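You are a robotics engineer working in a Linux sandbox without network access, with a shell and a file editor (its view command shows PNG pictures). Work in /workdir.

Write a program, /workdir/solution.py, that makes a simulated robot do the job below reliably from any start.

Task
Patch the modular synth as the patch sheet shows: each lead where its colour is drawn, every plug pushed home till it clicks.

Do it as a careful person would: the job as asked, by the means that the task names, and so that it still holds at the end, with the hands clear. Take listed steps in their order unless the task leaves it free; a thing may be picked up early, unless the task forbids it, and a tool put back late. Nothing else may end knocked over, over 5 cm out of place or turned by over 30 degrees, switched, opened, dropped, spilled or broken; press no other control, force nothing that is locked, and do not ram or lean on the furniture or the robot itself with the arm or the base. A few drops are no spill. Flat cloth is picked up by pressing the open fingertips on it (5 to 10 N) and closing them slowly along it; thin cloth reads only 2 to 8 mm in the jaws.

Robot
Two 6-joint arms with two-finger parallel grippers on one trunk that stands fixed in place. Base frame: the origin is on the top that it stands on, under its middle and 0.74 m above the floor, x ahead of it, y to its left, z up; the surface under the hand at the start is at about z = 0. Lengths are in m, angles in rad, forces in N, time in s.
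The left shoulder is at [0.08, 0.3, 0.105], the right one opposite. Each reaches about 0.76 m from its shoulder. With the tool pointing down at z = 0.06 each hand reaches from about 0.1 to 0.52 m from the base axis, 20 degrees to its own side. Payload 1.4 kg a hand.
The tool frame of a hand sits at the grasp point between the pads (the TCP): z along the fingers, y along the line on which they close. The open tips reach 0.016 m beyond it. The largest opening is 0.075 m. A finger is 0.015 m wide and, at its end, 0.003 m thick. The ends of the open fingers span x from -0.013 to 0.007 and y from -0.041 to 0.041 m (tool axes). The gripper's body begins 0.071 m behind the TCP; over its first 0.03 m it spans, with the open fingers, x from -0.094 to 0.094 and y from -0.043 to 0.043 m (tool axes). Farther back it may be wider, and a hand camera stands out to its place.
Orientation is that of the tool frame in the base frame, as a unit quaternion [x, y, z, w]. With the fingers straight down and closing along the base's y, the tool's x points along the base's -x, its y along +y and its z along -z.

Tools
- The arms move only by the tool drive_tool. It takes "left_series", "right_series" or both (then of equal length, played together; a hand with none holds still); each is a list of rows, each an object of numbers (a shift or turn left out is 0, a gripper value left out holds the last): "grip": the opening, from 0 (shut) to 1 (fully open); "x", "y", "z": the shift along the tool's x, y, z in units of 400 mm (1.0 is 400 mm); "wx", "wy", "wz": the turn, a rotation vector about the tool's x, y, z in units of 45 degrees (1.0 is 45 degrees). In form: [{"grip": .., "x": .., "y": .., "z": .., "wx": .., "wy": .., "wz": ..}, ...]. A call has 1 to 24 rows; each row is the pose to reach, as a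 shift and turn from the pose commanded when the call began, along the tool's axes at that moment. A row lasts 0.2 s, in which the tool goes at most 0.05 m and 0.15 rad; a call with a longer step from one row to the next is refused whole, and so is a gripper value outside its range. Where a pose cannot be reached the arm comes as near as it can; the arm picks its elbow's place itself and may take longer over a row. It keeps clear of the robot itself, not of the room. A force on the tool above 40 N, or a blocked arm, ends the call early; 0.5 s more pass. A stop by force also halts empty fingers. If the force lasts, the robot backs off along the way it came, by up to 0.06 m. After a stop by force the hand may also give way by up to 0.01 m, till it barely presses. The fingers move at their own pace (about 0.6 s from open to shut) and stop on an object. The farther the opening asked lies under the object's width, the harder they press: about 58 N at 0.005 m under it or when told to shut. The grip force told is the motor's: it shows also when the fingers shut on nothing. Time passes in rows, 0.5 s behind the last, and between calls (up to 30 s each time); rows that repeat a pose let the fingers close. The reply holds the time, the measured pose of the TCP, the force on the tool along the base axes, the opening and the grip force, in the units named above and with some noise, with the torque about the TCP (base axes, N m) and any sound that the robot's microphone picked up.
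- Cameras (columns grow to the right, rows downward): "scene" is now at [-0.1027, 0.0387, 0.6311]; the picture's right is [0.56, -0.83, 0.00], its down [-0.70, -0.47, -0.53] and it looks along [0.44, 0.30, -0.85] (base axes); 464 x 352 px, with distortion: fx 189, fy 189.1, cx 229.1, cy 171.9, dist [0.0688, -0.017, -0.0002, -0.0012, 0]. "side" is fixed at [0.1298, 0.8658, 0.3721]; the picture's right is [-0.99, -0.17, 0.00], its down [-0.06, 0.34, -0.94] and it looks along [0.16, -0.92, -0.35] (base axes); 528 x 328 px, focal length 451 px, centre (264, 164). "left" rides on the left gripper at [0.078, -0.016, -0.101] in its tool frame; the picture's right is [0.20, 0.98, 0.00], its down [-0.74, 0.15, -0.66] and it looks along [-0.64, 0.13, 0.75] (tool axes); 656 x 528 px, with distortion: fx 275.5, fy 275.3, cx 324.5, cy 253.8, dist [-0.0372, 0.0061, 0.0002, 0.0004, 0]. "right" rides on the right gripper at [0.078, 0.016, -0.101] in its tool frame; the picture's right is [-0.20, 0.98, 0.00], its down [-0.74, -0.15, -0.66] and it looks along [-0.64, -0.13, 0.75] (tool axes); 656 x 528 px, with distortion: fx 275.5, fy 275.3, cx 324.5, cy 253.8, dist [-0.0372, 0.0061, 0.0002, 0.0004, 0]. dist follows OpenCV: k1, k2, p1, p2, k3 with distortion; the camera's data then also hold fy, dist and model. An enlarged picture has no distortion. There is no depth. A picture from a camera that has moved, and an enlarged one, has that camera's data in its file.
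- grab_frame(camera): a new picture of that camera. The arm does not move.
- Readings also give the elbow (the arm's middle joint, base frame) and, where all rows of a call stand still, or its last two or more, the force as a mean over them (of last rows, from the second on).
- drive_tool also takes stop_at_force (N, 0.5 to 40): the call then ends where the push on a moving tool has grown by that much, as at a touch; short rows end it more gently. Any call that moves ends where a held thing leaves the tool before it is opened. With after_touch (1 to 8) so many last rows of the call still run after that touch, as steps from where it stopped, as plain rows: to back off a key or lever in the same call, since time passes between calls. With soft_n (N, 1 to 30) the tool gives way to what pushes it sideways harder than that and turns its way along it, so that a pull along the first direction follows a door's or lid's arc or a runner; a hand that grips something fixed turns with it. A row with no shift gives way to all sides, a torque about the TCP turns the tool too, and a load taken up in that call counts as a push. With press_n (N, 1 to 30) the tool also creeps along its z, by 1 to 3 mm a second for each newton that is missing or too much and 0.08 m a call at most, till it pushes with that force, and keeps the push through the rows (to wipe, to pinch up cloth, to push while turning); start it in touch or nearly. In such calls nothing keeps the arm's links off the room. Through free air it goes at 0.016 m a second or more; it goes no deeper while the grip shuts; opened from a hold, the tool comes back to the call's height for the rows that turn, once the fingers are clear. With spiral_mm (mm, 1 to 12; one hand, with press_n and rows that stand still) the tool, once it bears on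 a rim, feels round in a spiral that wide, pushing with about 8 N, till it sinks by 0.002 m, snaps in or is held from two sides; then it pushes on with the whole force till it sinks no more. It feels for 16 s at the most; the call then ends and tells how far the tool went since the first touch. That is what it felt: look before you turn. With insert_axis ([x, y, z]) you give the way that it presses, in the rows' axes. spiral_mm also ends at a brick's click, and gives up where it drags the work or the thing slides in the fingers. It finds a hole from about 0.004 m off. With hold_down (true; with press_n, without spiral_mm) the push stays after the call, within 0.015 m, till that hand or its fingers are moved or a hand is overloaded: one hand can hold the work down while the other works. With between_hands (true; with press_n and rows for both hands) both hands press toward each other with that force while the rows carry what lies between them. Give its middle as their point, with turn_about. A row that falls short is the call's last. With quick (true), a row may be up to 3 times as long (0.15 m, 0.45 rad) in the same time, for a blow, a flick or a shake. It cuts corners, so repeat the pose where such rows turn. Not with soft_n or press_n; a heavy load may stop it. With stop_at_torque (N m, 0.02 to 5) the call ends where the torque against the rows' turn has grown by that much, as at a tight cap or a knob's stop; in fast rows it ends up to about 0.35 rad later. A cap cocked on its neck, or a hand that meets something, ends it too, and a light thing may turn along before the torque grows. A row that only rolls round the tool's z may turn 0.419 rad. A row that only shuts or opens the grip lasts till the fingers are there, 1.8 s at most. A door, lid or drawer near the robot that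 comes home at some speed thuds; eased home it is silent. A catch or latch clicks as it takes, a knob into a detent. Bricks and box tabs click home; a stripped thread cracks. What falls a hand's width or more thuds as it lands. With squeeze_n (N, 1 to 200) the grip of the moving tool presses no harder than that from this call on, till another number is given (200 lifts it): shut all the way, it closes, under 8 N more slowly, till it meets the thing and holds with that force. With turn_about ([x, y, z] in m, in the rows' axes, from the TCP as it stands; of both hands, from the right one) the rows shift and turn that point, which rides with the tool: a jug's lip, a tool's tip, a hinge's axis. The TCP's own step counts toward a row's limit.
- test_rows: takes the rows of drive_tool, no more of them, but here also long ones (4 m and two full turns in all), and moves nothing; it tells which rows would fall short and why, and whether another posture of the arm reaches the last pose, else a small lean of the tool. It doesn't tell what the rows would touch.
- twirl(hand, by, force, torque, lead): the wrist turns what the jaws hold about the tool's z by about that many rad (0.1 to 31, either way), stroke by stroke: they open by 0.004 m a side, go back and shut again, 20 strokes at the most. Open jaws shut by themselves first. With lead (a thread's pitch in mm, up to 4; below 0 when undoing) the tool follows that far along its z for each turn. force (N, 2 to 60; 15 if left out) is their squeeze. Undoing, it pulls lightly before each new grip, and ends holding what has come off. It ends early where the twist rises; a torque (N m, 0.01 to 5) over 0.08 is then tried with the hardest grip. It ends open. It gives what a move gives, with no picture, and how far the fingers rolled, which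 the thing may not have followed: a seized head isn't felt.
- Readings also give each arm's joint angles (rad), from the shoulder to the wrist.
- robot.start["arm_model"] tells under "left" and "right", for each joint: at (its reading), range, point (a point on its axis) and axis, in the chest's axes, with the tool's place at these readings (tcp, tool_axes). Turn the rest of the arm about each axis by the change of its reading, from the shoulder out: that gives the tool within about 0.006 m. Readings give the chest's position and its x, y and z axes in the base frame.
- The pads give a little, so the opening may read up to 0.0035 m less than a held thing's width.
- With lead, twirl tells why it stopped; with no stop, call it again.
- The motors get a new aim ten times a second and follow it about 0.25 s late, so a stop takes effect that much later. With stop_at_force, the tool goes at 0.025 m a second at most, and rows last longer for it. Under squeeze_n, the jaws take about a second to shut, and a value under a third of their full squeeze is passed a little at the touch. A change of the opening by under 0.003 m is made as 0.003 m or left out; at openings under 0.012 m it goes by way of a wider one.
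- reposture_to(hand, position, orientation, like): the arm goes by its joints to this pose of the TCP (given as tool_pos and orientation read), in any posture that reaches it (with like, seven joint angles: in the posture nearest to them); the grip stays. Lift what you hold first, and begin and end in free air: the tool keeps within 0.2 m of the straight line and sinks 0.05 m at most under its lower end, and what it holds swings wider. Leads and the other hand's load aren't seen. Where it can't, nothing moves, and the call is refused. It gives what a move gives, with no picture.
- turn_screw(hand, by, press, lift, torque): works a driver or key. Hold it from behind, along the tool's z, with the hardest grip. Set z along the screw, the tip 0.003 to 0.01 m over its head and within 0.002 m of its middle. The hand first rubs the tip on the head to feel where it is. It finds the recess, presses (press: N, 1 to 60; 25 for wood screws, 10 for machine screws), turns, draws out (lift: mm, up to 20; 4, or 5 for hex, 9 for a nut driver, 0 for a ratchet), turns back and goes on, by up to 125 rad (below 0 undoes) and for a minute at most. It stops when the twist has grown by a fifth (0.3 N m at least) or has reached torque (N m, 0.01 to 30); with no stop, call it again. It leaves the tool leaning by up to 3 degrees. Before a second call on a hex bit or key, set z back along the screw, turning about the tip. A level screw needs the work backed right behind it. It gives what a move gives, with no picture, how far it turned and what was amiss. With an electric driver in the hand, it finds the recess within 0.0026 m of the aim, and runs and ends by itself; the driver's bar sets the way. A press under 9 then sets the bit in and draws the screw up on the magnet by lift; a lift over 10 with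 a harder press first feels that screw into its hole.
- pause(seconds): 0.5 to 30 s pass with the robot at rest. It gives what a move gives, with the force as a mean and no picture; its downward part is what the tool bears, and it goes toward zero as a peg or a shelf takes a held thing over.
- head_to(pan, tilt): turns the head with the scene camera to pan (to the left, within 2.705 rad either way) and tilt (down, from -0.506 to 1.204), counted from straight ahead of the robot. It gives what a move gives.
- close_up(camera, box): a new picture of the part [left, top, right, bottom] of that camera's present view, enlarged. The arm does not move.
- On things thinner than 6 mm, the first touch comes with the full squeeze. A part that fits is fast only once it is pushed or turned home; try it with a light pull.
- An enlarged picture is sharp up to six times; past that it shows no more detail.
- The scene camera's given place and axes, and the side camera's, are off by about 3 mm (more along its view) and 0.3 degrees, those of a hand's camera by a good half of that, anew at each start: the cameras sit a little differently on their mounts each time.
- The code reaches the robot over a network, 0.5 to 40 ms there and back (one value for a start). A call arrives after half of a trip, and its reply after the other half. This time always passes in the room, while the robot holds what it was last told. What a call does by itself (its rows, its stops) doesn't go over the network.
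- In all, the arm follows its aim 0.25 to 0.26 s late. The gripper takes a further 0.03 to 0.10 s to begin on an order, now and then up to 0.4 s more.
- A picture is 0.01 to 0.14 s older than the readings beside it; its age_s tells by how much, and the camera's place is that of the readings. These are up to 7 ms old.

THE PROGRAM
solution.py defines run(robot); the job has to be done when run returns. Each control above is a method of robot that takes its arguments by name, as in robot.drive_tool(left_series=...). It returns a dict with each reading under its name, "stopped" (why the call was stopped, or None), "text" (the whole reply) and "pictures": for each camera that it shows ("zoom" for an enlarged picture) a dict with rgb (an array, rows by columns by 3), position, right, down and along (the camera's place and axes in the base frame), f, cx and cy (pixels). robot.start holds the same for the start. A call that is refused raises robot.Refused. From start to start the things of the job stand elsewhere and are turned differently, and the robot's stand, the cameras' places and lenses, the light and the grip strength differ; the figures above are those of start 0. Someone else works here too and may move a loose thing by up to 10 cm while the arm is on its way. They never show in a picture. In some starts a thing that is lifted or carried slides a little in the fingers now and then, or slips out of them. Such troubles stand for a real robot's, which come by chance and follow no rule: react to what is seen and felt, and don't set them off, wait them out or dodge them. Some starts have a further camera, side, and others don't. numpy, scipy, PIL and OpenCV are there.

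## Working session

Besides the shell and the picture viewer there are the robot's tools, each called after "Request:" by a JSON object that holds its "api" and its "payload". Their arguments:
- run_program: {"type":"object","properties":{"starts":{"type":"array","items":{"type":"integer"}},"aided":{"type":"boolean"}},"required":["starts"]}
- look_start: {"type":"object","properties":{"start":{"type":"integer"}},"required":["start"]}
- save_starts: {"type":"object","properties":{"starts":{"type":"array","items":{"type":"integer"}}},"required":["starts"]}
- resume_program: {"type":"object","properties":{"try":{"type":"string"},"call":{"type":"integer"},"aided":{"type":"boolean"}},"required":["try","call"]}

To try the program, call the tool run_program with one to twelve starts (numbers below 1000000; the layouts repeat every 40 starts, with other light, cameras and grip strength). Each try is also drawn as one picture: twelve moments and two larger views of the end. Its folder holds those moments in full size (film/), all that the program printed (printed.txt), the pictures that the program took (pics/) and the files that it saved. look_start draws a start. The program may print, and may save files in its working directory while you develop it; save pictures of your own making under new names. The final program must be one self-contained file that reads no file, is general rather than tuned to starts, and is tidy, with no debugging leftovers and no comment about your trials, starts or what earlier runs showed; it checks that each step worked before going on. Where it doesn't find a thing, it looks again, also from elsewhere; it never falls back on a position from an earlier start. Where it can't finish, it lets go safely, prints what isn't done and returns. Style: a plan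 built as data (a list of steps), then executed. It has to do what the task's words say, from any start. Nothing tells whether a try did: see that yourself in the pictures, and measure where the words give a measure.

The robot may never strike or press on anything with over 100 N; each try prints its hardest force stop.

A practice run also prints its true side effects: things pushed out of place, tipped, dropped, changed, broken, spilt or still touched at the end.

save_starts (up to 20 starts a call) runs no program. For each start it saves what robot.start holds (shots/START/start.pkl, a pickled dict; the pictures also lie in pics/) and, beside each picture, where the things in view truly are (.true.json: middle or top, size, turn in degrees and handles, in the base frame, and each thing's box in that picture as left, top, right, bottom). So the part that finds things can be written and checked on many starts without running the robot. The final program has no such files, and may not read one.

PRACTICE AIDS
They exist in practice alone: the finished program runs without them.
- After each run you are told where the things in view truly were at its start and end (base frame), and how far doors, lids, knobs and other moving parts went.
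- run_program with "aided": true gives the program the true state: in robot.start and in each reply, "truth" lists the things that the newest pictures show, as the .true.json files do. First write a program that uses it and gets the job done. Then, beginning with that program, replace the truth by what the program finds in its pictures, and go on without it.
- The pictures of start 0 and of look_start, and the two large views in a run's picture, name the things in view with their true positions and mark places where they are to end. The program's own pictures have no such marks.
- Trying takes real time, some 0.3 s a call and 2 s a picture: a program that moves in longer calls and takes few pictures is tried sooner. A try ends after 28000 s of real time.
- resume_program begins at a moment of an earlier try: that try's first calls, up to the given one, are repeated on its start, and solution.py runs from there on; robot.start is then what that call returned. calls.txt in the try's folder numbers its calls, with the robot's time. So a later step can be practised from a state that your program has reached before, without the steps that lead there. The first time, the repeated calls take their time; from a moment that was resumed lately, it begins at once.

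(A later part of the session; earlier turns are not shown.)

Request:
{"api": "run_program", "payload": {"starts": [28,68,108,58,59,60,61,62,63,64,66,67]}}

```text
start 28: the program ran to its end; ended at 996 s after 1039 calls; force stops 0; side effects: none; picture: runs/051_start28/film.png
truly, at the start (base frame, m): yellow synth lead middle [0.273, 0.423, 0.003]; yellow patch plug middle [0.238, 0.324, 0.006], turned 152.0 degrees; yellow patch plug middle [0.276, 0.318, 0.006], turned 32.0 degrees; red synth lead middle [0.19, -0.037, 0.003]; red patch plug middle [0.2, 0.068, 0.006], turned 153.0 degrees; red patch plug middle [0.237, 0.058, 0.006], turned 7.0 degrees; blue synth lead middle [0.266, -0.034, 0.003]; blue patch plug middle [0.301, 0.065, 0.006], turned -15.0 degrees; blue patch plug middle [0.334, 0.047, 0.006], turned 35.0 degrees; green synth lead middle [0.365, 0.288, 0.002]; green patch plug middle [0.295, 0.209, 0.006], turned -23.0 degrees; green patch plug middle [0.327, 0.189, 0.006], turned 105.0 degrees; sequencer knob middle [0.454, 0.316, 0.103], turned to 135.0 degrees (shut 0.0, open 270.0); oscillator knob middle [0.453, 0.26, 0.103], turned to 0.0 degrees (shut 0.0, open 270.0); filter knob middle [0.452, 0.204, 0.103], turned to 270.0 degrees (shut 0.0, open 270.0); modular synth middle [0.449, 0.204, 0.063], turned -91.0 degrees
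truly, at the end (base frame, m): yellow synth lead middle [0.347, 0.301, 0.057]; yellow patch plug middle [0.412, 0.263, 0.079], turned -95.0 degrees; yellow patch plug middle [0.41, 0.319, 0.079], turned -55.0 degrees; red synth lead middle [0.3, 0.237, 0.08]; red patch plug middle [0.389, 0.208, 0.053], turned 112.0 degrees; red patch plug middle [0.388, 0.237, 0.054], turned 111.0 degrees; blue synth lead middle [0.366, 0.181, 0.059]; blue patch plug middle [0.418, 0.129, 0.079], turned -142.0 degrees; blue patch plug middle [0.416, 0.185, 0.079], turned 123.0 degrees; green synth lead middle [0.354, 0.27, 0.005]; green patch plug middle [0.273, 0.182, 0.008], turned -79.0 degrees; green patch plug middle [0.31, 0.2, 0.007], turned 166.0 degrees; white piano key middle [0.309, -0.264, 0.008], turned -91.0 degrees; white piano key middle [0.309, -0.213, 0.008], turned -90.0 degrees; white piano key middle [0.308, -0.162, 0.008], turned -90.0 degrees; white piano key middle [0.306, -0.111, 0.008], turned -90.0 degrees
truly, parts that move: sequencer knob turns from 0 (shut) to 270 (open) degrees: 135 at the start, 134.7 to 135.1 on the way, 134.7 at the end; oscillator knob turns from 0 (shut) to 270 (open) degrees: 0 at the start, 0 to 0 on the way, 0 at the end; filter knob turns from 0 (shut) to 270 (open) degrees: 270 at the start, 270 to 270 on the way, 270 at the end; wobbler knob turns from 0 (shut) to 270 (open) degrees: 135 at the start, 135 to 135 on the way, 135 at the end; output knob turns from 0 (shut) to 270 (open) degrees: 0 at the start, 0 to 0 on the way, 0 at the end
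green into filter out: something holds the left hand back
green into filter out: something holds the left hand back
green into filter out: the left arm was stopped: stopped in row 3 (left hand): the held thing left the tool; the commanded pose is now the measured one
green into filter out: something holds the left hand back
green into output in: something holds the left hand back
green into output in: the left arm was stopped: stopped in row 5 (left hand): the held thing left the tool; the commanded pose is now the measured one
green into output in: something holds the left hand back
green into output in: the left arm was stopped: stopped in row 4 (left hand): the held thing left the tool; the commanded pose is now the measured one
green into filter out: something holds the left hand back
green into filter out: the lead stays caught under the synth
green into filter out: the lead stays caught under the synth
green into filter out: the lead stays caught under the synth
green into output in: the lead stays caught under the synth
green into output in: the lead stays caught under the synth
green into output in: the lead stays caught under the synth
green into output in: the lead stays caught under the synth
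green into filter out: the lead stays caught under the synth
green into filter out: the lead stays caught under the synth
green into filter out: the lead stays caught under the synth
green into output in: the lead stays caught under the synth
green into output in: the lead stays caught under the synth
green into output in: the lead stays caught under the synth
Not done: green into filter out, green into output in

start 68: the program ran to its end; ended at 996 s after 966 calls; force stops 0; side effects: none; picture: runs/051_start68/film.png
truly, at the start (base frame, m): yellow synth lead middle [0.273, 0.423, 0.003]; yellow patch plug middle [0.238, 0.324, 0.006], turned 152.0 degrees; yellow patch plug middle [0.276, 0.318, 0.006], turned 32.0 degrees; red synth lead middle [0.19, -0.037, 0.003]; red patch plug middle [0.2, 0.068, 0.006], turned 153.0 degrees; red patch plug middle [0.237, 0.058, 0.006], turned 7.0 degrees; blue synth lead middle [0.266, -0.034, 0.003]; blue patch plug middle [0.301, 0.065, 0.006], turned -15.0 degrees; blue patch plug middle [0.334, 0.047, 0.006], turned 35.0 degrees; green synth lead middle [0.365, 0.288, 0.002]; green patch plug middle [0.295, 0.209, 0.006], turned -23.0 degrees; green patch plug middle [0.327, 0.189, 0.006], turned 105.0 degrees; sequencer knob middle [0.454, 0.316, 0.103], turned to 135.0 degrees (shut 0.0, open 270.0); oscillator knob middle [0.453, 0.26, 0.103], turned to 0.0 degrees (shut 0.0, open 270.0); filter knob middle [0.452, 0.204, 0.103], turned to 270.0 degrees (shut 0.0, open 270.0); modular synth middle [0.449, 0.204, 0.063], turned -91.0 degrees
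truly, at the end (base frame, m): yellow synth lead middle [0.352, 0.312, 0.058]; yellow patch plug middle [0.414, 0.266, 0.079], turned -99.0 degrees; yellow patch plug middle [0.411, 0.322, 0.079], turned -51.0 degrees; red synth lead middle [0.302, 0.236, 0.068]; red patch plug middle [0.39, 0.212, 0.053], turned 112.0 degrees; red patch plug middle [0.389, 0.241, 0.053], turned 103.0 degrees; blue synth lead middle [0.384, 0.129, 0.081]; blue patch plug middle [0.419, 0.133, 0.079], turned 111.0 degrees; blue patch plug middle [0.416, 0.189, 0.079], turned 116.0 degrees; green synth lead middle [0.346, 0.115, 0.084]; green patch plug middle [0.391, 0.185, 0.053], turned -80.0 degrees; green patch plug middle [0.395, 0.087, 0.053], turned 102.0 degrees; white piano key middle [0.309, -0.264, 0.008], turned -91.0 degrees; white piano key middle [0.309, -0.213, 0.008], turned -90.0 degrees; white piano key middle [0.308, -0.162, 0.008], turned -90.0 degrees; sequencer knob middle [0.441, 0.312, 0.103], turned to 134.2 degrees (shut 0.0, open 270.0)
truly, parts that move: sequencer knob turns from 0 (shut) to 270 (open) degrees: 135 at the start, 134.2 to 135 on the way, 134.2 at the end; oscillator knob turns from 0 (shut) to 270 (open) degrees: 0 at the start, 0 to 0 on the way, 0 at the end; filter knob turns from 0 (shut) to 270 (open) degrees: 270 at the start, 270 to 270 on the way, 270 at the end; wobbler knob turns from 0 (shut) to 270 (open) degrees: 135 at the start, 135 to 135 on the way, 135 at the end; output knob turns from 0 (shut) to 270 (open) degrees: 0 at the start, 0 to 0 on the way, 0 at the end
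green into filter out: something holds the left hand back
green into filter out: something holds the left hand back
green into filter out: something holds the left hand back
All leads are patched.

start 108: the program ran to its end; ended at 968 s after 933 calls; force stops 1, the hardest at 40 N; side effects: modular sequencer knob was changed; picture: runs/051_start108/film.png
truly, at the start (base frame, m): yellow synth lead middle [0.273, 0.423, 0.003]; yellow patch plug middle [0.238, 0.324, 0.006], turned 152.0 degrees; yellow patch plug middle [0.276, 0.318, 0.006], turned 32.0 degrees; red synth lead middle [0.19, -0.037, 0.003]; red patch plug middle [0.2, 0.068, 0.006], turned 153.0 degrees; red patch plug middle [0.237, 0.058, 0.006], turned 7.0 degrees; blue synth lead middle [0.266, -0.034, 0.003]; blue patch plug middle [0.301, 0.065, 0.006], turned -15.0 degrees; blue patch plug middle [0.334, 0.047, 0.006], turned 35.0 degrees; green synth lead middle [0.365, 0.288, 0.002]; green patch plug middle [0.295, 0.209, 0.006], turned -23.0 degrees; green patch plug middle [0.327, 0.189, 0.006], turned 105.0 degrees; sequencer knob middle [0.454, 0.316, 0.103], turned to 135.0 degrees (shut 0.0, open 270.0); oscillator knob middle [0.453, 0.26, 0.103], turned to 0.0 degrees (shut 0.0, open 270.0); filter knob middle [0.452, 0.204, 0.103], turned to 270.0 degrees (shut 0.0, open 270.0); modular synth middle [0.449, 0.204, 0.063], turned -91.0 degrees
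truly, at the end (base frame, m): yellow synth lead middle [0.349, 0.29, 0.059]; yellow patch plug middle [0.41, 0.262, 0.079], turned -107.0 degrees; yellow patch plug middle [0.406, 0.318, 0.079], turned -47.0 degrees; red synth lead middle [0.296, 0.229, 0.078]; red patch plug middle [0.387, 0.208, 0.053], turned -174.0 degrees; red patch plug middle [0.386, 0.236, 0.053], turned 107.0 degrees; blue synth lead middle [0.38, 0.165, 0.059]; blue patch plug middle [0.417, 0.129, 0.079], turned 147.0 degrees; blue patch plug middle [0.414, 0.184, 0.079], turned 119.0 degrees; green synth lead middle [0.351, 0.163, 0.083]; green patch plug middle [0.394, 0.083, 0.053], turned -38.0 degrees; green patch plug middle [0.389, 0.181, 0.053], turned 83.0 degrees; white piano key middle [0.309, -0.264, 0.008], turned -91.0 degrees; white piano key middle [0.309, -0.213, 0.008], turned -90.0 degrees; white piano key middle [0.308, -0.162, 0.008], turned -90.0 degrees; white piano key middle [0.306, -0.111, 0.008], turned -90.0 degrees
truly, parts that move: sequencer knob turns from 0 (shut) to 270 (open) degrees: 135 at the start, 135 to 149.9 on the way, 149.9 at the end; oscillator knob turns from 0 (shut) to 270 (open) degrees: 0 at the start, 0 to 0 on the way, 0 at the end; filter knob turns from 0 (shut) to 270 (open) degrees: 270 at the start, 270 to 270 on the way, 270 at the end; wobbler knob turns from 0 (shut) to 270 (open) degrees: 135 at the start, 135 to 135 on the way, 135 at the end; output knob turns from 0 (shut) to 270 (open) degrees: 0 at the start, 0 to 0 on the way, 0 at the end
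green into filter out: something holds the left hand back
green into filter out: the left hand's opening reads 4.0 mm: it has no proper hold
green into filter out: something holds the left hand back
green into filter out: the left arm was stopped: stopped in row 11 (left hand): the held thing left the tool; the commanded pose is now the measured one
All leads are patched.

start 58: the program ran to its end; ended at 844 s after 796 calls; force stops 0; side effects: none; picture: runs/051_start58/film.png
truly, at the start (base frame, m): yellow synth lead middle [0.214, 0.407, 0.003]; yellow patch plug middle [0.239, 0.304, 0.006], turned -175.0 degrees; yellow patch plug middle [0.274, 0.32, 0.006], turned 65.0 degrees; red synth lead middle [0.186, 0.038, 0.003]; red patch plug middle [0.204, 0.142, 0.006], turned 149.0 degrees; red patch plug middle [0.239, 0.129, 0.006], turned 3.0 degrees; blue synth lead middle [0.304, 0.043, 0.003]; blue patch plug middle [0.305, 0.148, 0.006], turned 3.0 degrees; blue patch plug middle [0.342, 0.141, 0.006], turned 49.0 degrees; green synth lead middle [0.344, 0.325, 0.003]; green patch plug middle [0.311, 0.225, 0.006], turned 76.0 degrees; green patch plug middle [0.349, 0.219, 0.006], turned 159.0 degrees; sequencer knob middle [0.468, 0.259, 0.103], turned to 135.0 degrees (shut 0.0, open 270.0); oscillator knob middle [0.466, 0.203, 0.103], turned to 0.0 degrees (shut 0.0, open 270.0); black piano key middle [0.448, -0.27, 0.014], turned -89.0 degrees; black piano key middle [0.443, -0.229, 0.014], turned -90.0 degrees
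truly, at the end (base frame, m): yellow synth lead middle [0.377, 0.26, 0.057]; yellow patch plug middle [0.437, 0.215, 0.079], turned -109.0 degrees; yellow patch plug middle [0.439, 0.271, 0.079], turned -56.0 degrees; red synth lead middle [0.327, 0.2, 0.066]; red patch plug middle [0.41, 0.162, 0.053], turned 101.0 degrees; red patch plug middle [0.411, 0.191, 0.053], turned 102.0 degrees; blue synth lead middle [0.381, 0.137, 0.063]; blue patch plug middle [0.435, 0.137, 0.079], turned 117.0 degrees; blue patch plug middle [0.433, 0.081, 0.079], turned -26.0 degrees; green synth lead middle [0.345, 0.111, 0.049]; green patch plug middle [0.406, 0.037, 0.053], turned -120.0 degrees; green patch plug middle [0.409, 0.135, 0.053], turned -59.0 degrees; white piano key middle [0.309, -0.213, 0.008], turned -90.0 degrees; white piano key middle [0.309, -0.264, 0.008], turned -91.0 degrees; white piano key middle [0.308, -0.162, 0.008], turned -90.0 degrees; white piano key middle [0.306, -0.111, 0.008], turned -90.0 degrees
truly, parts that move: sequencer knob turns from 0 (shut) to 270 (open) degrees: 135 at the start, 135 to 135 on the way, 135 at the end; oscillator knob turns from 0 (shut) to 270 (open) degrees: 0 at the start, 0 to 0 on the way, 0 at the end; filter knob turns from 0 (shut) to 270 (open) degrees: 270 at the start, 270 to 270 on the way, 270 at the end; wobbler knob turns from 0 (shut) to 270 (open) degrees: 135 at the start, 135 to 135 on the way, 135 at the end; output knob turns from 0 (shut) to 270 (open) degrees: 0 at the start, 0 to 0 on the way, 0 at the end
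All leads are patched.

start 59: the program ran to its end; ended at 1093 s after 1039 calls; force stops 0; side effects: none; picture: runs/051_start59/film.png
truly, at the start (base frame, m): yellow synth lead middle [0.216, 0.362, 0.003]; yellow patch plug middle [0.188, 0.26, 0.006], turned 156.0 degrees; yellow patch plug middle [0.226, 0.257, 0.006], turned 35.0 degrees; red synth lead middle [0.251, 0.068, 0.003]; red patch plug middle [0.211, 0.166, 0.006], turned -179.0 degrees; red patch plug middle [0.248, 0.174, 0.006], turned 35.0 degrees; blue synth lead middle [0.364, 0.013, 0.003]; blue patch plug middle [0.302, 0.098, 0.006], turned 35.0 degrees; blue patch plug middle [0.337, 0.115, 0.006], turned 32.0 degrees; green synth lead middle [0.354, 0.304, 0.003]; green patch plug middle [0.296, 0.215, 0.006], turned 140.0 degrees; green patch plug middle [0.331, 0.201, 0.006], turned 155.0 degrees; sequencer knob middle [0.448, 0.284, 0.103], turned to 135.0 degrees (shut 0.0, open 270.0); oscillator knob middle [0.447, 0.228, 0.103], turned to 0.0 degrees (shut 0.0, open 270.0); black piano key middle [0.448, -0.27, 0.014], turned -89.0 degrees; filter knob middle [0.447, 0.172, 0.103], turned to 270.0 degrees (shut 0.0, open 270.0)
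truly, at the end (base frame, m): yellow synth lead middle [0.329, 0.277, 0.116]; yellow patch plug middle [0.417, 0.239, 0.079], turned -92.0 degrees; yellow patch plug middle [0.418, 0.295, 0.079], turned -51.0 degrees; red synth lead middle [0.318, 0.17, 0.06]; red patch plug middle [0.392, 0.215, 0.053], turned 130.0 degrees; red patch plug middle [0.392, 0.186, 0.053], turned 82.0 degrees; blue synth lead middle [0.362, 0.117, 0.073]; blue patch plug middle [0.417, 0.161, 0.079], turned 129.0 degrees; blue patch plug middle [0.417, 0.105, 0.079], turned -110.0 degrees; green synth lead middle [0.323, 0.108, 0.058]; green patch plug middle [0.391, 0.061, 0.053], turned 41.0 degrees; green patch plug middle [0.391, 0.159, 0.053], turned 8.0 degrees; white piano key middle [0.309, -0.264, 0.008], turned -91.0 degrees; white piano key middle [0.309, -0.213, 0.008], turned -90.0 degrees; white piano key middle [0.308, -0.162, 0.008], turned -90.0 degrees; white piano key middle [0.306, -0.111, 0.008], turned -90.0 degrees
truly, parts that move: sequencer knob turns from 0 (shut) to 270 (open) degrees: 135 at the start, 135 to 135 on the way, 135 at the end; oscillator knob turns from 0 (shut) to 270 (open) degrees: 0 at the start, 0 to 0 on the way, 0 at the end; filter knob turns from 0 (shut) to 270 (open) degrees: 270 at the start, 270 to 270 on the way, 270 at the end; wobbler knob turns from 0 (shut) to 270 (open) degrees: 135 at the start, 135 to 135 on the way, 135 at the end; output knob turns from 0 (shut) to 270 (open) degrees: 0 at the start, 0 to 0 on the way, 0 at the end
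green into filter out: something holds the left hand back
blue into wobbler sine: the right hand's camera doesn't show the blue plug where it should be
blue into wobbler sine: a pose is out of the left arm's reach
blue into wobbler sine: a pose is out of the left arm's reach
blue into wobbler sine: the left hand's opening reads 5.4 mm: it has no proper hold
All leads are patched.

start 60: the program ran to its end; ended at 999 s after 948 calls; force stops 1, the hardest at 46 N; side effects: none; picture: runs/051_start60/film.png
truly, at the start (base frame, m): yellow synth lead middle [0.263, 0.259, 0.003]; yellow patch plug middle [0.213, 0.165, 0.006], turned 143.0 degrees; yellow patch plug middle [0.25, 0.154, 0.006], turned 23.0 degrees; red synth lead middle [0.164, -0.03, 0.003]; red patch plug middle [0.205, 0.067, 0.006], turned 135.0 degrees; red patch plug middle [0.237, 0.046, 0.006], turned -10.0 degrees; blue synth lead middle [0.339, -0.045, 0.003]; blue patch plug middle [0.312, 0.057, 0.006], turned 19.0 degrees; blue patch plug middle [0.35, 0.059, 0.006], turned 80.0 degrees; green synth lead middle [0.35, 0.278, 0.003]; green patch plug middle [0.303, 0.184, 0.006], turned -11.0 degrees; green patch plug middle [0.34, 0.173, 0.006], turned -15.0 degrees; sequencer knob middle [0.449, 0.285, 0.103], turned to 135.0 degrees (shut 0.0, open 270.0); black piano key middle [0.443, -0.279, 0.014], turned -90.0 degrees; black piano key middle [0.448, -0.32, 0.014], turned -89.0 degrees; black piano key middle [0.446, -0.238, 0.014], turned -89.0 degrees
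truly, at the end (base frame, m): yellow synth lead middle [0.352, 0.279, 0.055]; yellow patch plug middle [0.42, 0.239, 0.079], turned -89.0 degrees; yellow patch plug middle [0.419, 0.295, 0.079], turned -60.0 degrees; red synth lead middle [0.316, 0.205, 0.048]; red patch plug middle [0.395, 0.185, 0.053], turned 70.0 degrees; red patch plug middle [0.395, 0.214, 0.053], turned 103.0 degrees; blue synth lead middle [0.368, 0.134, 0.057]; blue patch plug middle [0.421, 0.161, 0.079], turned 122.0 degrees; blue patch plug middle [0.422, 0.106, 0.079], turned 87.0 degrees; green synth lead middle [0.314, 0.099, 0.068]; green patch plug middle [0.395, 0.159, 0.053], turned -76.0 degrees; green patch plug middle [0.397, 0.06, 0.053], turned -10.0 degrees; white piano key middle [0.309, -0.263, 0.008], turned -90.0 degrees; white piano key middle [0.308, -0.212, 0.008], turned -90.0 degrees; white piano key middle [0.309, -0.314, 0.008], turned -91.0 degrees; white piano key middle [0.306, -0.161, 0.008], turned -90.0 degrees
truly, parts that move: sequencer knob turns from 0 (shut) to 270 (open) degrees: 135 at the start, 135 to 135 on the way, 135 at the end; filter knob turns from 0 (shut) to 270 (open) degrees: 270 at the start, 270 to 270 on the way, 270 at the end; wobbler knob turns from 0 (shut) to 270 (open) degrees: 135 at the start, 135 to 135 on the way, 135 at the end; output knob turns from 0 (shut) to 270 (open) degrees: 0 at the start, 0 to 0 on the way, 0 at the end; oscillator knob turns from 0 (shut) to 270 (open) degrees: 0 at the start, 0 to 0 on the way, 0 at the end
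green into filter out: something holds the left hand back
blue into wobbler sine: the plug lay where it can't be gripped and has been raked out first
All leads are patched.

start 61: the program ran to its end; ended at 951 s after 893 calls; force stops 0; side effects: none; picture: runs/051_start61/film.png
truly, at the start (base frame, m): yellow synth lead middle [0.206, 0.383, 0.003]; yellow patch plug middle [0.189, 0.277, 0.006], turned 166.0 degrees; yellow patch plug middle [0.219, 0.282, 0.006], turned 161.0 degrees; red synth lead middle [0.219, 0.073, 0.003]; red patch plug middle [0.222, 0.179, 0.006], turned 157.0 degrees; red patch plug middle [0.259, 0.171, 0.006], turned 11.0 degrees; blue synth lead middle [0.315, 0.046, 0.003]; blue patch plug middle [0.302, 0.151, 0.006], turned 10.0 degrees; blue patch plug middle [0.34, 0.149, 0.006], turned 57.0 degrees; green synth lead middle [0.295, 0.353, 0.003]; green patch plug middle [0.282, 0.252, 0.006], turned 17.0 degrees; green patch plug middle [0.319, 0.247, 0.006], turned 176.0 degrees; sequencer knob middle [0.455, 0.274, 0.103], turned to 135.0 degrees (shut 0.0, open 270.0); oscillator knob middle [0.45, 0.218, 0.103], turned to 0.0 degrees (shut 0.0, open 270.0); black piano key middle [0.448, -0.27, 0.014], turned -89.0 degrees; black piano key middle [0.443, -0.229, 0.014], turned -90.0 degrees
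truly, at the end (base frame, m): yellow synth lead middle [0.336, 0.276, 0.118]; yellow patch plug middle [0.422, 0.232, 0.079], turned -98.0 degrees; yellow patch plug middle [0.426, 0.287, 0.079], turned -61.0 degrees; red synth lead middle [0.31, 0.18, 0.083]; red patch plug middle [0.392, 0.181, 0.053], turned 123.0 degrees; red patch plug middle [0.394, 0.209, 0.053], turned 115.0 degrees; blue synth lead middle [0.357, 0.129, 0.057]; blue patch plug middle [0.415, 0.154, 0.079], turned 106.0 degrees; blue patch plug middle [0.41, 0.098, 0.079], turned 89.0 degrees; green synth lead middle [0.308, 0.132, 0.081]; green patch plug middle [0.389, 0.154, 0.053], turned -89.0 degrees; green patch plug middle [0.381, 0.056, 0.053], turned -18.0 degrees; white piano key middle [0.309, -0.264, 0.008], turned -91.0 degrees; white piano key middle [0.309, -0.213, 0.008], turned -90.0 degrees; white piano key middle [0.308, -0.162, 0.008], turned -90.0 degrees; white piano key middle [0.306, -0.111, 0.008], turned -90.0 degrees
truly, parts that move: sequencer knob turns from 0 (shut) to 270 (open) degrees: 135 at the start, 135 to 135 on the way, 135 at the end; oscillator knob turns from 0 (shut) to 270 (open) degrees: 0 at the start, 0 to 0 on the way, 0 at the end; filter knob turns from 0 (shut) to 270 (open) degrees: 270 at the start, 270 to 270 on the way, 270 at the end; wobbler knob turns from 0 (shut) to 270 (open) degrees: 135 at the start, 135 to 135 on the way, 135 at the end; output knob turns from 0 (shut) to 270 (open) degrees: 0 at the start, 0 to 0 on the way, 0 at the end
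green into filter out: something holds the left hand back
green into filter out: something holds the left hand back
All leads are patched.

start 62: the program ran to its end; ended at 3307 s after 3200 calls; force stops 0; side effects: none; picture: runs/051_start62/film.png
truly, at the start (base frame, m): yellow synth lead middle [0.17, 0.311, 0.003]; yellow patch plug middle [0.205, 0.212, 0.006], turned -169.0 degrees; yellow patch plug middle [0.238, 0.231, 0.006], turned 71.0 degrees; red synth lead middle [0.211, 0.04, 0.003]; red patch plug middle [0.231, 0.143, 0.006], turned 147.0 degrees; red patch plug middle [0.266, 0.129, 0.006], turned 1.0 degrees; blue synth lead middle [0.322, 0.029, 0.003]; blue patch plug middle [0.303, 0.133, 0.006], turned 16.0 degrees; blue patch plug middle [0.341, 0.133, 0.006], turned 53.0 degrees; green synth lead middle [0.294, 0.351, 0.003]; green patch plug middle [0.301, 0.245, 0.006], turned 98.0 degrees; green patch plug middle [0.338, 0.255, 0.006], turned -179.0 degrees; sequencer knob middle [0.456, 0.306, 0.103], turned to 135.0 degrees (shut 0.0, open 270.0); oscillator knob middle [0.451, 0.251, 0.103], turned to 0.0 degrees (shut 0.0, open 270.0); filter knob middle [0.446, 0.195, 0.103], turned to 270.0 degrees (shut 0.0, open 270.0); black piano key middle [0.448, -0.27, 0.014], turned -89.0 degrees
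truly, at the end (base frame, m): yellow synth lead middle [0.355, 0.256, 0.082]; yellow patch plug middle [0.419, 0.318, 0.079], turned -31.0 degrees; yellow patch plug middle [0.416, 0.263, 0.079], turned 9.0 degrees; red synth lead middle [0.279, 0.201, 0.051]; red patch plug middle [0.229, 0.085, 0.007], turned -47.0 degrees; red patch plug middle [0.388, 0.24, 0.054], turned 120.0 degrees; blue synth lead middle [0.348, 0.137, 0.076]; blue patch plug middle [0.411, 0.185, 0.079], turned 121.0 degrees; blue patch plug middle [0.408, 0.129, 0.079], turned -45.0 degrees; green synth lead middle [0.305, 0.134, 0.046]; green patch plug middle [0.386, 0.184, 0.053], turned 136.0 degrees; green patch plug middle [0.38, 0.086, 0.053], turned 116.0 degrees; white piano key middle [0.309, -0.213, 0.008], turned -90.0 degrees; white piano key middle [0.309, -0.264, 0.008], turned -91.0 degrees; sequencer knob middle [0.448, 0.306, 0.103], turned to 135.0 degrees (shut 0.0, open 270.0); white piano key middle [0.308, -0.162, 0.008], turned -90.0 degrees
truly, parts that move: sequencer knob turns from 0 (shut) to 270 (open) degrees: 135 at the start, 135 to 135 on the way, 135 at the end; oscillator knob turns from 0 (shut) to 270 (open) degrees: 0 at the start, 0 to 0 on the way, 0 at the end; filter knob turns from 0 (shut) to 270 (open) degrees: 270 at the start, 270 to 270 on the way, 270 at the end; wobbler knob turns from 0 (shut) to 270 (open) degrees: 135 at the start, 135 to 135 on the way, 135 at the end; output knob turns from 0 (shut) to 270 (open) degrees: 0 at the start, 0 to 0 on the way, 0 at the end
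green into filter out: the plug didn't click
yellow into sequencer pitch: the plug didn't click
yellow into sequencer pitch: the plug didn't click
yellow into sequencer pitch: the left hand's camera doesn't show the yellow plug where it should be
yellow into oscillator pitch: the left hand's camera doesn't show the yellow plug where it should be
yellow into oscillator pitch: the left hand's camera doesn't show the yellow plug where it should be
yellow into oscillator pitch: the left hand's camera doesn't show the yellow plug where it should be
yellow into oscillator pitch: the left hand's camera doesn't show the yellow plug where it should be
red into oscillator pulse: something holds the left hand back
red into filter in: the left hand's camera doesn't show the red plug where it should be
red into filter in: the plug didn't click
red into filter in: the plug didn't click
red into filter in: the plug didn't click
green into output in: the plug didn't click
red into filter in: the plug didn't click
red into filter in: the plug didn't click
red into filter in: the plug didn't click
red into filter in: the plug didn't click
red into filter in: the plug didn't click
red into filter in: the plug didn't click
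red into filter in: the plug didn't click
Not done: red into filter in

start 63: the program ran to its end; ended at 897 s after 836 calls; force stops 0; side effects: none; picture: runs/051_start63/film.png
truly, at the start (base frame, m): yellow synth lead middle [0.288, 0.35, 0.003]; yellow patch plug middle [0.228, 0.264, 0.006], turned 154.0 degrees; yellow patch plug middle [0.262, 0.247, 0.006], turned 158.0 degrees; red synth lead middle [0.182, 0.055, 0.003]; red patch plug middle [0.18, 0.161, 0.006], turned 159.0 degrees; red patch plug middle [0.217, 0.154, 0.006], turned 13.0 degrees; blue synth lead middle [0.327, 0.043, 0.003]; blue patch plug middle [0.303, 0.145, 0.006], turned 20.0 degrees; blue patch plug middle [0.341, 0.147, 0.006], turned 78.0 degrees; green synth lead middle [0.326, 0.331, 0.004]; green patch plug middle [0.308, 0.227, 0.006], turned -4.0 degrees; green patch plug middle [0.345, 0.228, 0.006], turned 2.0 degrees; sequencer knob middle [0.438, 0.284, 0.103], turned to 135.0 degrees (shut 0.0, open 270.0); oscillator knob middle [0.438, 0.228, 0.103], turned to 0.0 degrees (shut 0.0, open 270.0); black piano key middle [0.448, -0.27, 0.014], turned -89.0 degrees; filter knob middle [0.438, 0.172, 0.103], turned to 270.0 degrees (shut 0.0, open 270.0)
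truly, at the end (base frame, m): yellow synth lead middle [0.37, 0.292, 0.062]; yellow patch plug middle [0.409, 0.239, 0.079], turned 98.0 degrees; yellow patch plug middle [0.409, 0.295, 0.079], turned 120.0 degrees; red synth lead middle [0.309, 0.207, 0.054]; red patch plug middle [0.384, 0.186, 0.053], turned 9.0 degrees; red patch plug middle [0.384, 0.215, 0.053], turned 108.0 degrees; blue synth lead middle [0.345, 0.158, 0.06]; blue patch plug middle [0.409, 0.161, 0.079], turned 113.0 degrees; blue patch plug middle [0.409, 0.105, 0.079], turned 109.0 degrees; green synth lead middle [0.308, 0.104, 0.055]; green patch plug middle [0.383, 0.159, 0.053], turned -52.0 degrees; green patch plug middle [0.383, 0.061, 0.053], turned -34.0 degrees; white piano key middle [0.309, -0.264, 0.008], turned -91.0 degrees; white piano key middle [0.309, -0.213, 0.008], turned -90.0 degrees; white piano key middle [0.308, -0.162, 0.008], turned -90.0 degrees; sequencer knob middle [0.439, 0.284, 0.103], turned to 135.0 degrees (shut 0.0, open 270.0)
truly, parts that move: sequencer knob turns from 0 (shut) to 270 (open) degrees: 135 at the start, 135 to 135 on the way, 135 at the end; oscillator knob turns from 0 (shut) to 270 (open) degrees: 0 at the start, 0 to 0 on the way, 0 at the end; filter knob turns from 0 (shut) to 270 (open) degrees: 270 at the start, 270 to 270 on the way, 270 at the end; wobbler knob turns from 0 (shut) to 270 (open) degrees: 135 at the start, 135 to 135 on the way, 135 at the end; output knob turns from 0 (shut) to 270 (open) degrees: 0 at the start, 0 to 0 on the way, 0 at the end
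green into output in: the left hand's opening reads 0.0 mm: it has no proper hold
yellow into oscillator pitch: a pose is out of the left arm's reach
All leads are patched.

start 64: the program ran to its end; ended at 1229 s after 1186 calls; force stops 0; side effects: none; picture: runs/051_start64/film.png
truly, at the start (base frame, m): yellow synth lead middle [0.266, 0.423, 0.003]; yellow patch plug middle [0.24, 0.321, 0.006], turned 156.0 degrees; yellow patch plug middle [0.277, 0.319, 0.006], turned 37.0 degrees; red synth lead middle [0.246, -0.049, 0.002]; red patch plug middle [0.225, 0.038, 0.006], turned 178.0 degrees; red patch plug middle [0.262, 0.043, 0.006], turned 17.0 degrees; blue synth lead middle [0.294, 0.046, 0.002]; blue patch plug middle [0.3, 0.152, 0.006], turned -23.0 degrees; blue patch plug middle [0.33, 0.129, 0.006], turned -22.0 degrees; green synth lead middle [0.346, 0.334, 0.003]; green patch plug middle [0.319, 0.232, 0.006], turned 79.0 degrees; green patch plug middle [0.356, 0.229, 0.006], turned 162.0 degrees; sequencer knob middle [0.458, 0.278, 0.103], turned to 135.0 degrees (shut 0.0, open 270.0); oscillator knob middle [0.46, 0.222, 0.103], turned to 0.0 degrees (shut 0.0, open 270.0); black piano key middle [0.448, -0.27, 0.014], turned -89.0 degrees; black piano key middle [0.443, -0.229, 0.014], turned -90.0 degrees
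truly, at the end (base frame, m): yellow synth lead middle [0.341, 0.27, 0.11]; yellow patch plug middle [0.43, 0.232, 0.079], turned -102.0 degrees; yellow patch plug middle [0.428, 0.288, 0.079], turned -55.0 degrees; red synth lead middle [0.368, 0.131, 0.07]; red patch plug middle [0.406, 0.178, 0.053], turned -90.0 degrees; red patch plug middle [0.406, 0.207, 0.053], turned 147.0 degrees; blue synth lead middle [0.391, 0.109, 0.057]; blue patch plug middle [0.433, 0.154, 0.079], turned 133.0 degrees; blue patch plug middle [0.435, 0.098, 0.079], turned -156.0 degrees; green synth lead middle [0.378, 0.073, 0.053]; green patch plug middle [0.407, 0.151, 0.053], turned -52.0 degrees; green patch plug middle [0.411, 0.053, 0.053], turned 68.0 degrees; white piano key middle [0.309, -0.213, 0.008], turned -90.0 degrees; white piano key middle [0.309, -0.264, 0.008], turned -91.0 degrees; white piano key middle [0.308, -0.162, 0.008], turned -90.0 degrees; white piano key middle [0.306, -0.111, 0.008], turned -90.0 degrees
truly, parts that move: sequencer knob turns from 0 (shut) to 270 (open) degrees: 135 at the start, 135 to 135 on the way, 135 at the end; oscillator knob turns from 0 (shut) to 270 (open) degrees: 0 at the start, 0 to 0 on the way, 0 at the end; filter knob turns from 0 (shut) to 270 (open) degrees: 270 at the start, 270 to 270 on the way, 270 at the end; wobbler knob turns from 0 (shut) to 270 (open) degrees: 135 at the start, 135 to 135 on the way, 135 at the end; output knob turns from 0 (shut) to 270 (open) degrees: 0 at the start, 0 to 0 on the way, 0 at the end
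blue into filter cutoff: something holds the left hand back
blue into filter cutoff: a pose is out of the left arm's reach
green into output in: the left hand's opening reads 2.4 mm: it has no proper hold
green into output in: the plug didn't click
All leads are patched.

start 66: the program ran to its end; ended at 863 s after 807 calls; force stops 1, the hardest at 44 N; side effects: none; picture: runs/051_start66/film.png
truly, at the start (base frame, m): yellow synth lead middle [0.251, 0.306, 0.003]; yellow patch plug middle [0.209, 0.209, 0.006], turned 148.0 degrees; yellow patch plug middle [0.246, 0.2, 0.006], turned 27.0 degrees; red synth lead middle [0.187, -0.039, 0.003]; red patch plug middle [0.221, 0.06, 0.006], turned 139.0 degrees; red patch plug middle [0.254, 0.042, 0.006], turned -7.0 degrees; blue synth lead middle [0.294, 0.055, 0.003]; blue patch plug middle [0.295, 0.16, 0.006], turned 3.0 degrees; blue patch plug middle [0.333, 0.153, 0.006], turned 53.0 degrees; green synth lead middle [0.292, 0.397, 0.003]; green patch plug middle [0.317, 0.294, 0.006], turned 104.0 degrees; green patch plug middle [0.351, 0.309, 0.006], turned -170.0 degrees; oscillator knob middle [0.466, 0.286, 0.103], turned to 0.0 degrees (shut 0.0, open 270.0); sequencer knob middle [0.466, 0.342, 0.103], turned to 135.0 degrees (shut 0.0, open 270.0); filter knob middle [0.466, 0.23, 0.103], turned to 270.0 degrees (shut 0.0, open 270.0); modular synth middle [0.462, 0.23, 0.063], turned -90.0 degrees
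truly, at the end (base frame, m): yellow synth lead middle [0.376, 0.316, 0.056]; yellow patch plug middle [0.437, 0.297, 0.079], turned -90.0 degrees; yellow patch plug middle [0.437, 0.353, 0.079], turned -56.0 degrees; red synth lead middle [0.321, 0.272, 0.088]; red patch plug middle [0.411, 0.244, 0.054], turned 131.0 degrees; red patch plug middle [0.411, 0.273, 0.053], turned 106.0 degrees; blue synth lead middle [0.372, 0.181, 0.064]; blue patch plug middle [0.436, 0.163, 0.079], turned -116.0 degrees; blue patch plug middle [0.436, 0.219, 0.079], turned 118.0 degrees; green synth lead middle [0.355, 0.179, 0.05]; green patch plug middle [0.41, 0.118, 0.053], turned 23.0 degrees; green patch plug middle [0.411, 0.217, 0.053], turned -57.0 degrees; white piano key middle [0.309, -0.264, 0.008], turned -91.0 degrees; white piano key middle [0.309, -0.213, 0.008], turned -90.0 degrees; white piano key middle [0.308, -0.162, 0.008], turned -90.0 degrees; sequencer knob middle [0.467, 0.342, 0.103], turned to 135.0 degrees (shut 0.0, open 270.0)
truly, parts that move: oscillator knob turns from 0 (shut) to 270 (open) degrees: 0 at the start, 0 to 0 on the way, 0 at the end; sequencer knob turns from 0 (shut) to 270 (open) degrees: 135 at the start, 135 to 135 on the way, 135 at the end; filter knob turns from 0 (shut) to 270 (open) degrees: 270 at the start, 270 to 270 on the way, 270 at the end; wobbler knob turns from 0 (shut) to 270 (open) degrees: 135 at the start, 135 to 135 on the way, 135 at the end; output knob turns from 0 (shut) to 270 (open) degrees: 0 at the start, 0 to 0 on the way, 0 at the end
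All leads are patched.

start 67: the program ran to its end; ended at 829 s after 775 calls; force stops 0; side effects: none; picture: runs/051_start67/film.png
truly, at the start (base frame, m): yellow synth lead middle [0.247, 0.422, 0.003]; yellow patch plug middle [0.237, 0.317, 0.006], turned 165.0 degrees; yellow patch plug middle [0.275, 0.32, 0.006], turned 88.0 degrees; red synth lead middle [0.259, 0.118, 0.003]; red patch plug middle [0.193, 0.199, 0.006], turned -155.0 degrees; red patch plug middle [0.225, 0.219, 0.006], turned 44.0 degrees; blue synth lead middle [0.361, -0.013, 0.003]; blue patch plug middle [0.311, 0.079, 0.006], turned 36.0 degrees; blue patch plug middle [0.347, 0.091, 0.006], turned 83.0 degrees; green synth lead middle [0.3, 0.308, 0.003]; green patch plug middle [0.284, 0.203, 0.006], turned 67.0 degrees; green patch plug middle [0.321, 0.206, 0.006], turned 177.0 degrees; sequencer knob middle [0.447, 0.309, 0.103], turned to 135.0 degrees (shut 0.0, open 270.0); oscillator knob middle [0.452, 0.254, 0.103], turned to 0.0 degrees (shut 0.0, open 270.0); filter knob middle [0.457, 0.198, 0.103], turned to 270.0 degrees (shut 0.0, open 270.0); black piano key middle [0.448, -0.27, 0.014], turned -89.0 degrees
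truly, at the end (base frame, m): yellow synth lead middle [0.331, 0.296, 0.105]; yellow patch plug middle [0.422, 0.262, 0.079], turned -92.0 degrees; yellow patch plug middle [0.417, 0.318, 0.079], turned -49.0 degrees; red synth lead middle [0.314, 0.229, 0.062]; red patch plug middle [0.401, 0.207, 0.053], turned 88.0 degrees; red patch plug middle [0.399, 0.236, 0.053], turned 132.0 degrees; blue synth lead middle [0.37, 0.148, 0.058]; blue patch plug middle [0.433, 0.129, 0.079], turned 106.0 degrees; blue patch plug middle [0.429, 0.185, 0.079], turned 127.0 degrees; green synth lead middle [0.322, 0.133, 0.07]; green patch plug middle [0.412, 0.082, 0.053], turned -98.0 degrees; green patch plug middle [0.403, 0.18, 0.053], turned -60.0 degrees; white piano key middle [0.309, -0.213, 0.008], turned -90.0 degrees; white piano key middle [0.309, -0.264, 0.008], turned -91.0 degrees; white piano key middle [0.308, -0.162, 0.008], turned -90.0 degrees; sequencer knob middle [0.447, 0.309, 0.103], turned to 135.0 degrees (shut 0.0, open 270.0)
truly, parts that move: sequencer knob turns from 0 (shut) to 270 (open) degrees: 135 at the start, 135 to 135 on the way, 135 at the end; oscillator knob turns from 0 (shut) to 270 (open) degrees: 0 at the start, 0 to 0 on the way, 0 at the end; filter knob turns from 0 (shut) to 270 (open) degrees: 270 at the start, 270 to 270 on the way, 270 at the end; wobbler knob turns from 0 (shut) to 270 (open) degrees: 135 at the start, 135 to 135 on the way, 135 at the end; output knob turns from 0 (shut) to 270 (open) degrees: 0 at the start, 0 to 0 on the way, 0 at the end
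All leads are patched.
```

```bash
cd /workdir/dev; grep -n "STEP\|SETBACK\|UNSEATED" ../runs/051_start62/trace.txt | cut -c1-150 | head -70; cat tr.py; cat mix.py
```

```text
9:[11] 9.7  STEP Step(colour='green', jack='filter out', loops=('blue', 'yellow', 'red'))
165:[162] 159.7  SETBACK green filter out the plug didn't click
178:[186] 193.5  STEP Step(colour='green', jack='filter out', loops=('blue', 'yellow', 'red'))
253:[280] 290.8  STEP Step(colour='blue', jack='filter cutoff', loops=())
328:[377] 395.4  STEP Step(colour='blue', jack='wobbler sine', loops=())
427:[492] 514.0  STEP Step(colour='yellow', jack='sequencer pitch', loops=('blue',))
573:[645] 662.0  SETBACK yellow sequencer pitch the plug didn't click
586:[668] 690.3  STEP Step(colour='yellow', jack='sequencer pitch', loops=('blue',))
747:[819] 832.6  SETBACK yellow sequencer pitch the plug didn't click
760:[838] 859.6  STEP Step(colour='yellow', jack='sequencer pitch', loops=('blue',))
770:[851] 868.6  SETBACK yellow sequencer pitch the left hand's camera doesn't show the yellow plug where it should be
777:[859] 877.7  STEP Step(colour='yellow', jack='sequencer pitch', loops=('blue',))
924:[999] 1015.9  STEP Step(colour='yellow', jack='oscillator pitch', loops=('blue',))
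936:[1015] 1029.6  SETBACK yellow oscillator pitch the left hand's camera doesn't show the yellow plug where it should be
943:[1022] 1038.4  STEP Step(colour='yellow', jack='oscillator pitch', loops=('blue',))
953:[1034] 1047.3  SETBACK yellow oscillator pitch the left hand's camera doesn't show the yellow plug where it should be
960:[1042] 1056.6  STEP Step(colour='yellow', jack='oscillator pitch', loops=('blue',))
970:[1054] 1065.7  SETBACK yellow oscillator pitch the left hand's camera doesn't show the yellow plug where it should be
977:[1062] 1075.4  STEP Step(colour='yellow', jack='oscillator pitch', loops=('blue',))
987:[1074] 1084.3  SETBACK yellow oscillator pitch the left hand's camera doesn't show the yellow plug where it should be
994:[1082] 1093.6  STEP Step(colour='red', jack='oscillator pulse', loops=('blue', 'yellow'))
1013:[1108] 1122.1  SETBACK red oscillator pulse something holds the left hand back
1026:[1143] 1164.2  STEP Step(colour='red', jack='oscillator pulse', loops=('blue', 'yellow'))
1114:[1239] 1268.0  STEP Step(colour='red', jack='filter in', loops=('blue', 'yellow'))
1126:[1261] 1289.9  SETBACK red filter in the left hand's camera doesn't show the red plug where it should be
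1133:[1273] 1305.7  STEP Step(colour='red', jack='filter in', loops=('blue', 'yellow'))
1269:[1399] 1429.5  SETBACK red filter in the plug didn't click
1282:[1425] 1463.9  STEP Step(colour='red', jack='filter in', loops=('blue', 'yellow'))
1418:[1550] 1590.9  SETBACK red filter in the plug didn't click
1431:[1575] 1624.5  STEP Step(colour='red', jack='filter in', loops=('blue', 'yellow'))
1565:[1697] 1747.9  SETBACK red filter in the plug didn't click
1578:[1725] 1783.9  STEP Step(colour='green', jack='output in', loops=('blue', 'yellow', 'red'))
1724:[1855] 1913.2  SETBACK green output in the plug didn't click
1737:[1883] 1951.1  STEP Step(colour='green', jack='output in', loops=('blue', 'yellow', 'red'))
1827:[1989] 2058.4  STEP Step(colour='yellow', jack='oscillator pitch', loops=('blue',))
1919:[2091] 2169.6  STEP Step(colour='red', jack='filter in', loops=('blue', 'yellow'))
2061:[2227] 2301.2  SETBACK red filter in the plug didn't click
2074:[2252] 2335.1  STEP Step(colour='red', jack='filter in', loops=('blue', 'yellow'))
2213:[2378] 2462.5  SETBACK red filter in the plug didn't click
2226:[2405] 2497.8  STEP Step(colour='red', jack='filter in', loops=('blue', 'yellow'))
2360:[2526] 2617.7  SETBACK red filter in the plug didn't click
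2373:[2554] 2654.0  STEP Step(colour='red', jack='filter in', loops=('blue', 'yellow'))
2513:[2681] 2776.4  SETBACK red filter in the plug didn't click
2528:[2712] 2812.1  STEP Step(colour='red', jack='filter in', loops=('blue', 'yellow'))
2674:[2841] 2936.5  SETBACK red filter in the plug didn't click
2687:[2870] 2973.8  STEP Step(colour='red', jack='filter in', loops=('blue', 'yellow'))
2834:[3003] 3104.6  SETBACK red filter in the plug didn't click
2847:[3029] 3139.1  STEP Step(colour='red', jack='filter in', loops=('blue', 'yellow'))
3010:[3170] 3271.8  SETBACK red filter in the plug didn't click
import sys,re
# tr.py run_start from to   (call numbers) | tr.py run_start  (steps and setbacks)
L=open(f'/workdir/runs/{sys.argv[1]}/trace.txt').read().split('\n')
def short(l):
    l=re.sub(r'\s+',' ',l).replace('[ ','[').replace(' ]',']').replace(', ',',').replace('0.','.').replace('Step(colour=','').replace('jack=','').replace("'",'')
    return re.sub(r'^(\[\d+\]) [\d.]+',r'\1',l)[:int(sys.argv[4]) if len(sys.argv)>4 else 150]
for l in L:
    m=re.match(r'\[(\d+)\]',l)
    if not m: continue
    if len(sys.argv)>2:
        if int(sys.argv[2])<=int(m[1])<=int(sys.argv[3]): print(short(l))
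    elif re.search('STEP|SETBACK|lost|draw out|UNSEATED|plan',l): print(short(l.split('loops')[0])[:110])
import sys,glob
from mont import *
# mix.py run:start:id,... cols w h
items=[a.split(':') for a in sys.argv[1].split(',')]
fs=[f'/workdir/runs/{r}_start{s}/dbg/{int(i):03d}.jpg' for r,s,i in items]
cols,w,h=map(int,sys.argv[2:5])
save('/workdir/dev/v/a.png',mont([cv2.imread(f)[:,:,::-1] for f in fs],cols,(w,h),[f'{s}:{i}' for r,s,i in items]))
```

```bash
cd /workdir/dev; python3 tr.py 051_start62 1350 1400 200 | grep -v "^\[[0-9]*\] panel" | head -70
```

```text
[1350] left [.361 .213 .078] err [-.3,-.3,-.5] F [-1.1,.0,.6] w .0103
[1351] <321> in hand .48 [-1.5 . 28.1] [.006 -. 1.] tip [-.7 -.7 7.6]
[1352] left [.367 .214 .072] err [-5.3,2.3,3.5] F [-8.8,.6,7.1] w .0103
[1353] <322> in hand .76 [-1.5 . 28.1] [.006 -. 1.] tip [.585 .188 -.228]
[1354] left [.356 .216 .08] err [-2.4,1.6,-1.1] F [.8,.3,-2.0] w .0103
[1355] left [.361 .212 .079] err [-.2,-.8,.5] F [-1.2,.6,1.0] w .0103
[1356] <323> in hand .46 [-1.4 . 27.9] [.006 -. 1.] tip [1.7 .4 8.7]
[1357] left [.367 .213 .072] err [-5.5,.2,3.8] F [-12.0,2.0,13.4] w .0103
[1358] <324> in hand .76 [-1.4 . 27.9] [.006 -. 1.] tip [1.9 .4 .1]
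[1359] left [.354 .214 .082] err [-4.1,.9,2.1] F [.2,.4,-2.4] w .0103
[1360] left [.36 .214 .079] err [-1.4,-.1,1.6] F [-2.4,.3,-.5] w .0103
[1361] <325> in hand .46 [-1.4 . 28.] [.006 -. 1.] tip [1.4 -.2 1.1]
[1362] left [.372 .213 .072] err [-.9,-2.0,3.5] F [-5.7,1.6,1.9] w .0103
[1363] <326> in hand .83 [-1.4 . 28.] [.006 -. 1.] tip [2.2 3.3 -3.5]
[1364] left [.355 .214 .087] err [-2.3,1.0,.2] F [.7,.3,-1.4] w .0103
[1365] left [.363 .215 .079] err [1.7,.5,1.2] F [-.5,-1.4,1.2] w .0103
[1366] <327> in hand .49 [-1.4 . 28.] [.006 -. 1.] tip [-.4 2.8 8.]
[1367] left [.368 .214 .072] err [-4.6,-.4,4.9] F [-1.8,1.7,12.6] w .0103
[1368] <328> in hand .76 [-1.4 . 28.] [.006 -. 1.] tip [.5 1.7 -.2]
[1369] left [.358 .217 .082] err [-1.7,2.1,.5] F [.7,.6,-2.3] w .0103
[1370] left [.362 .216 .077] err [.9,.6,-.2] F [-2.0,.8,.0] w .0103
[1371] <329> in hand .51 [-1.3 -. 27.9] [.006 -. 1.] tip [-1.9 -.2 6.6]
[1372] left [.368 .214 .073] err [-4.7,.6,5.0] F [-1.7,3.6,6.7] w .0103
[1373] <330> in hand .7 [-1.3 -. 27.9] [.006 -. 1.] tip [-.42 .677 .43]
[1374] left [.358 .215 .081] err [-.8,.2,-.0] F [1.4,1.2,-2.7] w .0103
[1375] left [.362 .214 .076] err [1.2,.4,-2.0] F [-.1,-.5,.8] w .0103
[1376] <331> in hand .48 [-1.5 . 28.2] [.006 -. 1.] tip [.1 -.3 5.9]
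[1377] left [.366 .214 .071] err [-5.5,-.2,3.3] F [-9.8,.9,1.8] w .0103
[1378] <332> in hand .78 [-1.5 . 28.2] [.006 -. 1.] tip [1.374 -1.319 -.314]
[1379] left [.355 .215 .082] err [-1.7,.4,2.0] F [.7,2.0,-2.0] w .0103
[1380] left [.36 .214 .079] err [-1.0,.1,.9] F [-.9,-.5,.5] w .0103
[1381] <333> in hand .49 [-1.4 . 28.] [.006 -. 1.] tip [1.2 .4 9.7]
[1382] left [.367 .215 .071] err [-5.3,-1.3,4.1] F [-9.6,.6,8.9] w .0103
[1383] <334> in hand .7 [-1.4 . 28.] [.006 -. 1.] tip [.646 .08 -.067]
[1384] left [.356 .216 .08] err [-2.4,1.6,.1] F [1.2,.4,-1.3] w .0103
[1385] left [.361 .216 .079] err [-.7,.5,1.1] F [-1.4,.7,-.9] w .0103
[1386] <335> in hand .49 [-1.4 -. 27.9] [.006 -. 1.] tip [-1.7 -.3 9.]
[1387] left [.369 .217 .073] err [-3.7,2.0,5.0] F [-12.3,.6,7.3] w .0103
[1388] <336> in hand .65 [-1.4 -. 27.9] [.006 -. 1.] tip [-1.7 1.2 -.2]
[1389] left [.357 .218 .082] err [-2.4,.7,.5] F [-.2,-.3,-1.2] w .0103
[1390] left [.361 .215 .078] err [-.3,1.2,-.5] F [-1.2,-.4,1.0] w .0103
[1391] <337> in hand .49 [-1.3 -. 27.8] [.006 -. 1.] tip [-1.2 -.3 8.1]
[1392] left [.367 .214 .071] err [-5.1,-.9,4.4] F [-11.9,2.0,13.1] w .0103
[1393] <338> in hand .74 [-1.3 -. 27.8] [.006 -. 1.] tip [1.156 -.111 -.066]
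[1394] left [.355 .214 .08] err [-3.6,-.3,-.2] F [.3,.1,-1.8] w .0103
[1395] left [.362 .213 .079] err [-.0,-1.1,1.0] F [-1.8,.3,-.1] w .0103
[1396] <339> in hand .46 [-1.3 -. 27.7] [.006 -. 1.] tip [1.4 .7 8.6]
[1397] left [.366 .214 .071] err [-6.1,-1.7,3.7] F [-9.9,1.2,1.4] w .0103
[1398] <340> in hand .83 [-1.3 -. 27.7] [.006 -. 1.] tip [1.8 -1.5 .3]
[1399] left [.356 .214 .078] err [-1.9,-.2,-1.3] F [-.2,.3,-1.9] w .0103
[1399] SETBACK red filter in the plug didnt click
[1400] <341> snap
```

```bash
cd /workdir/dev; python3 mix.py 051:62:321,051:62:322,051:62:326,051:62:334 2 820 660
```

```text
(no output)
```

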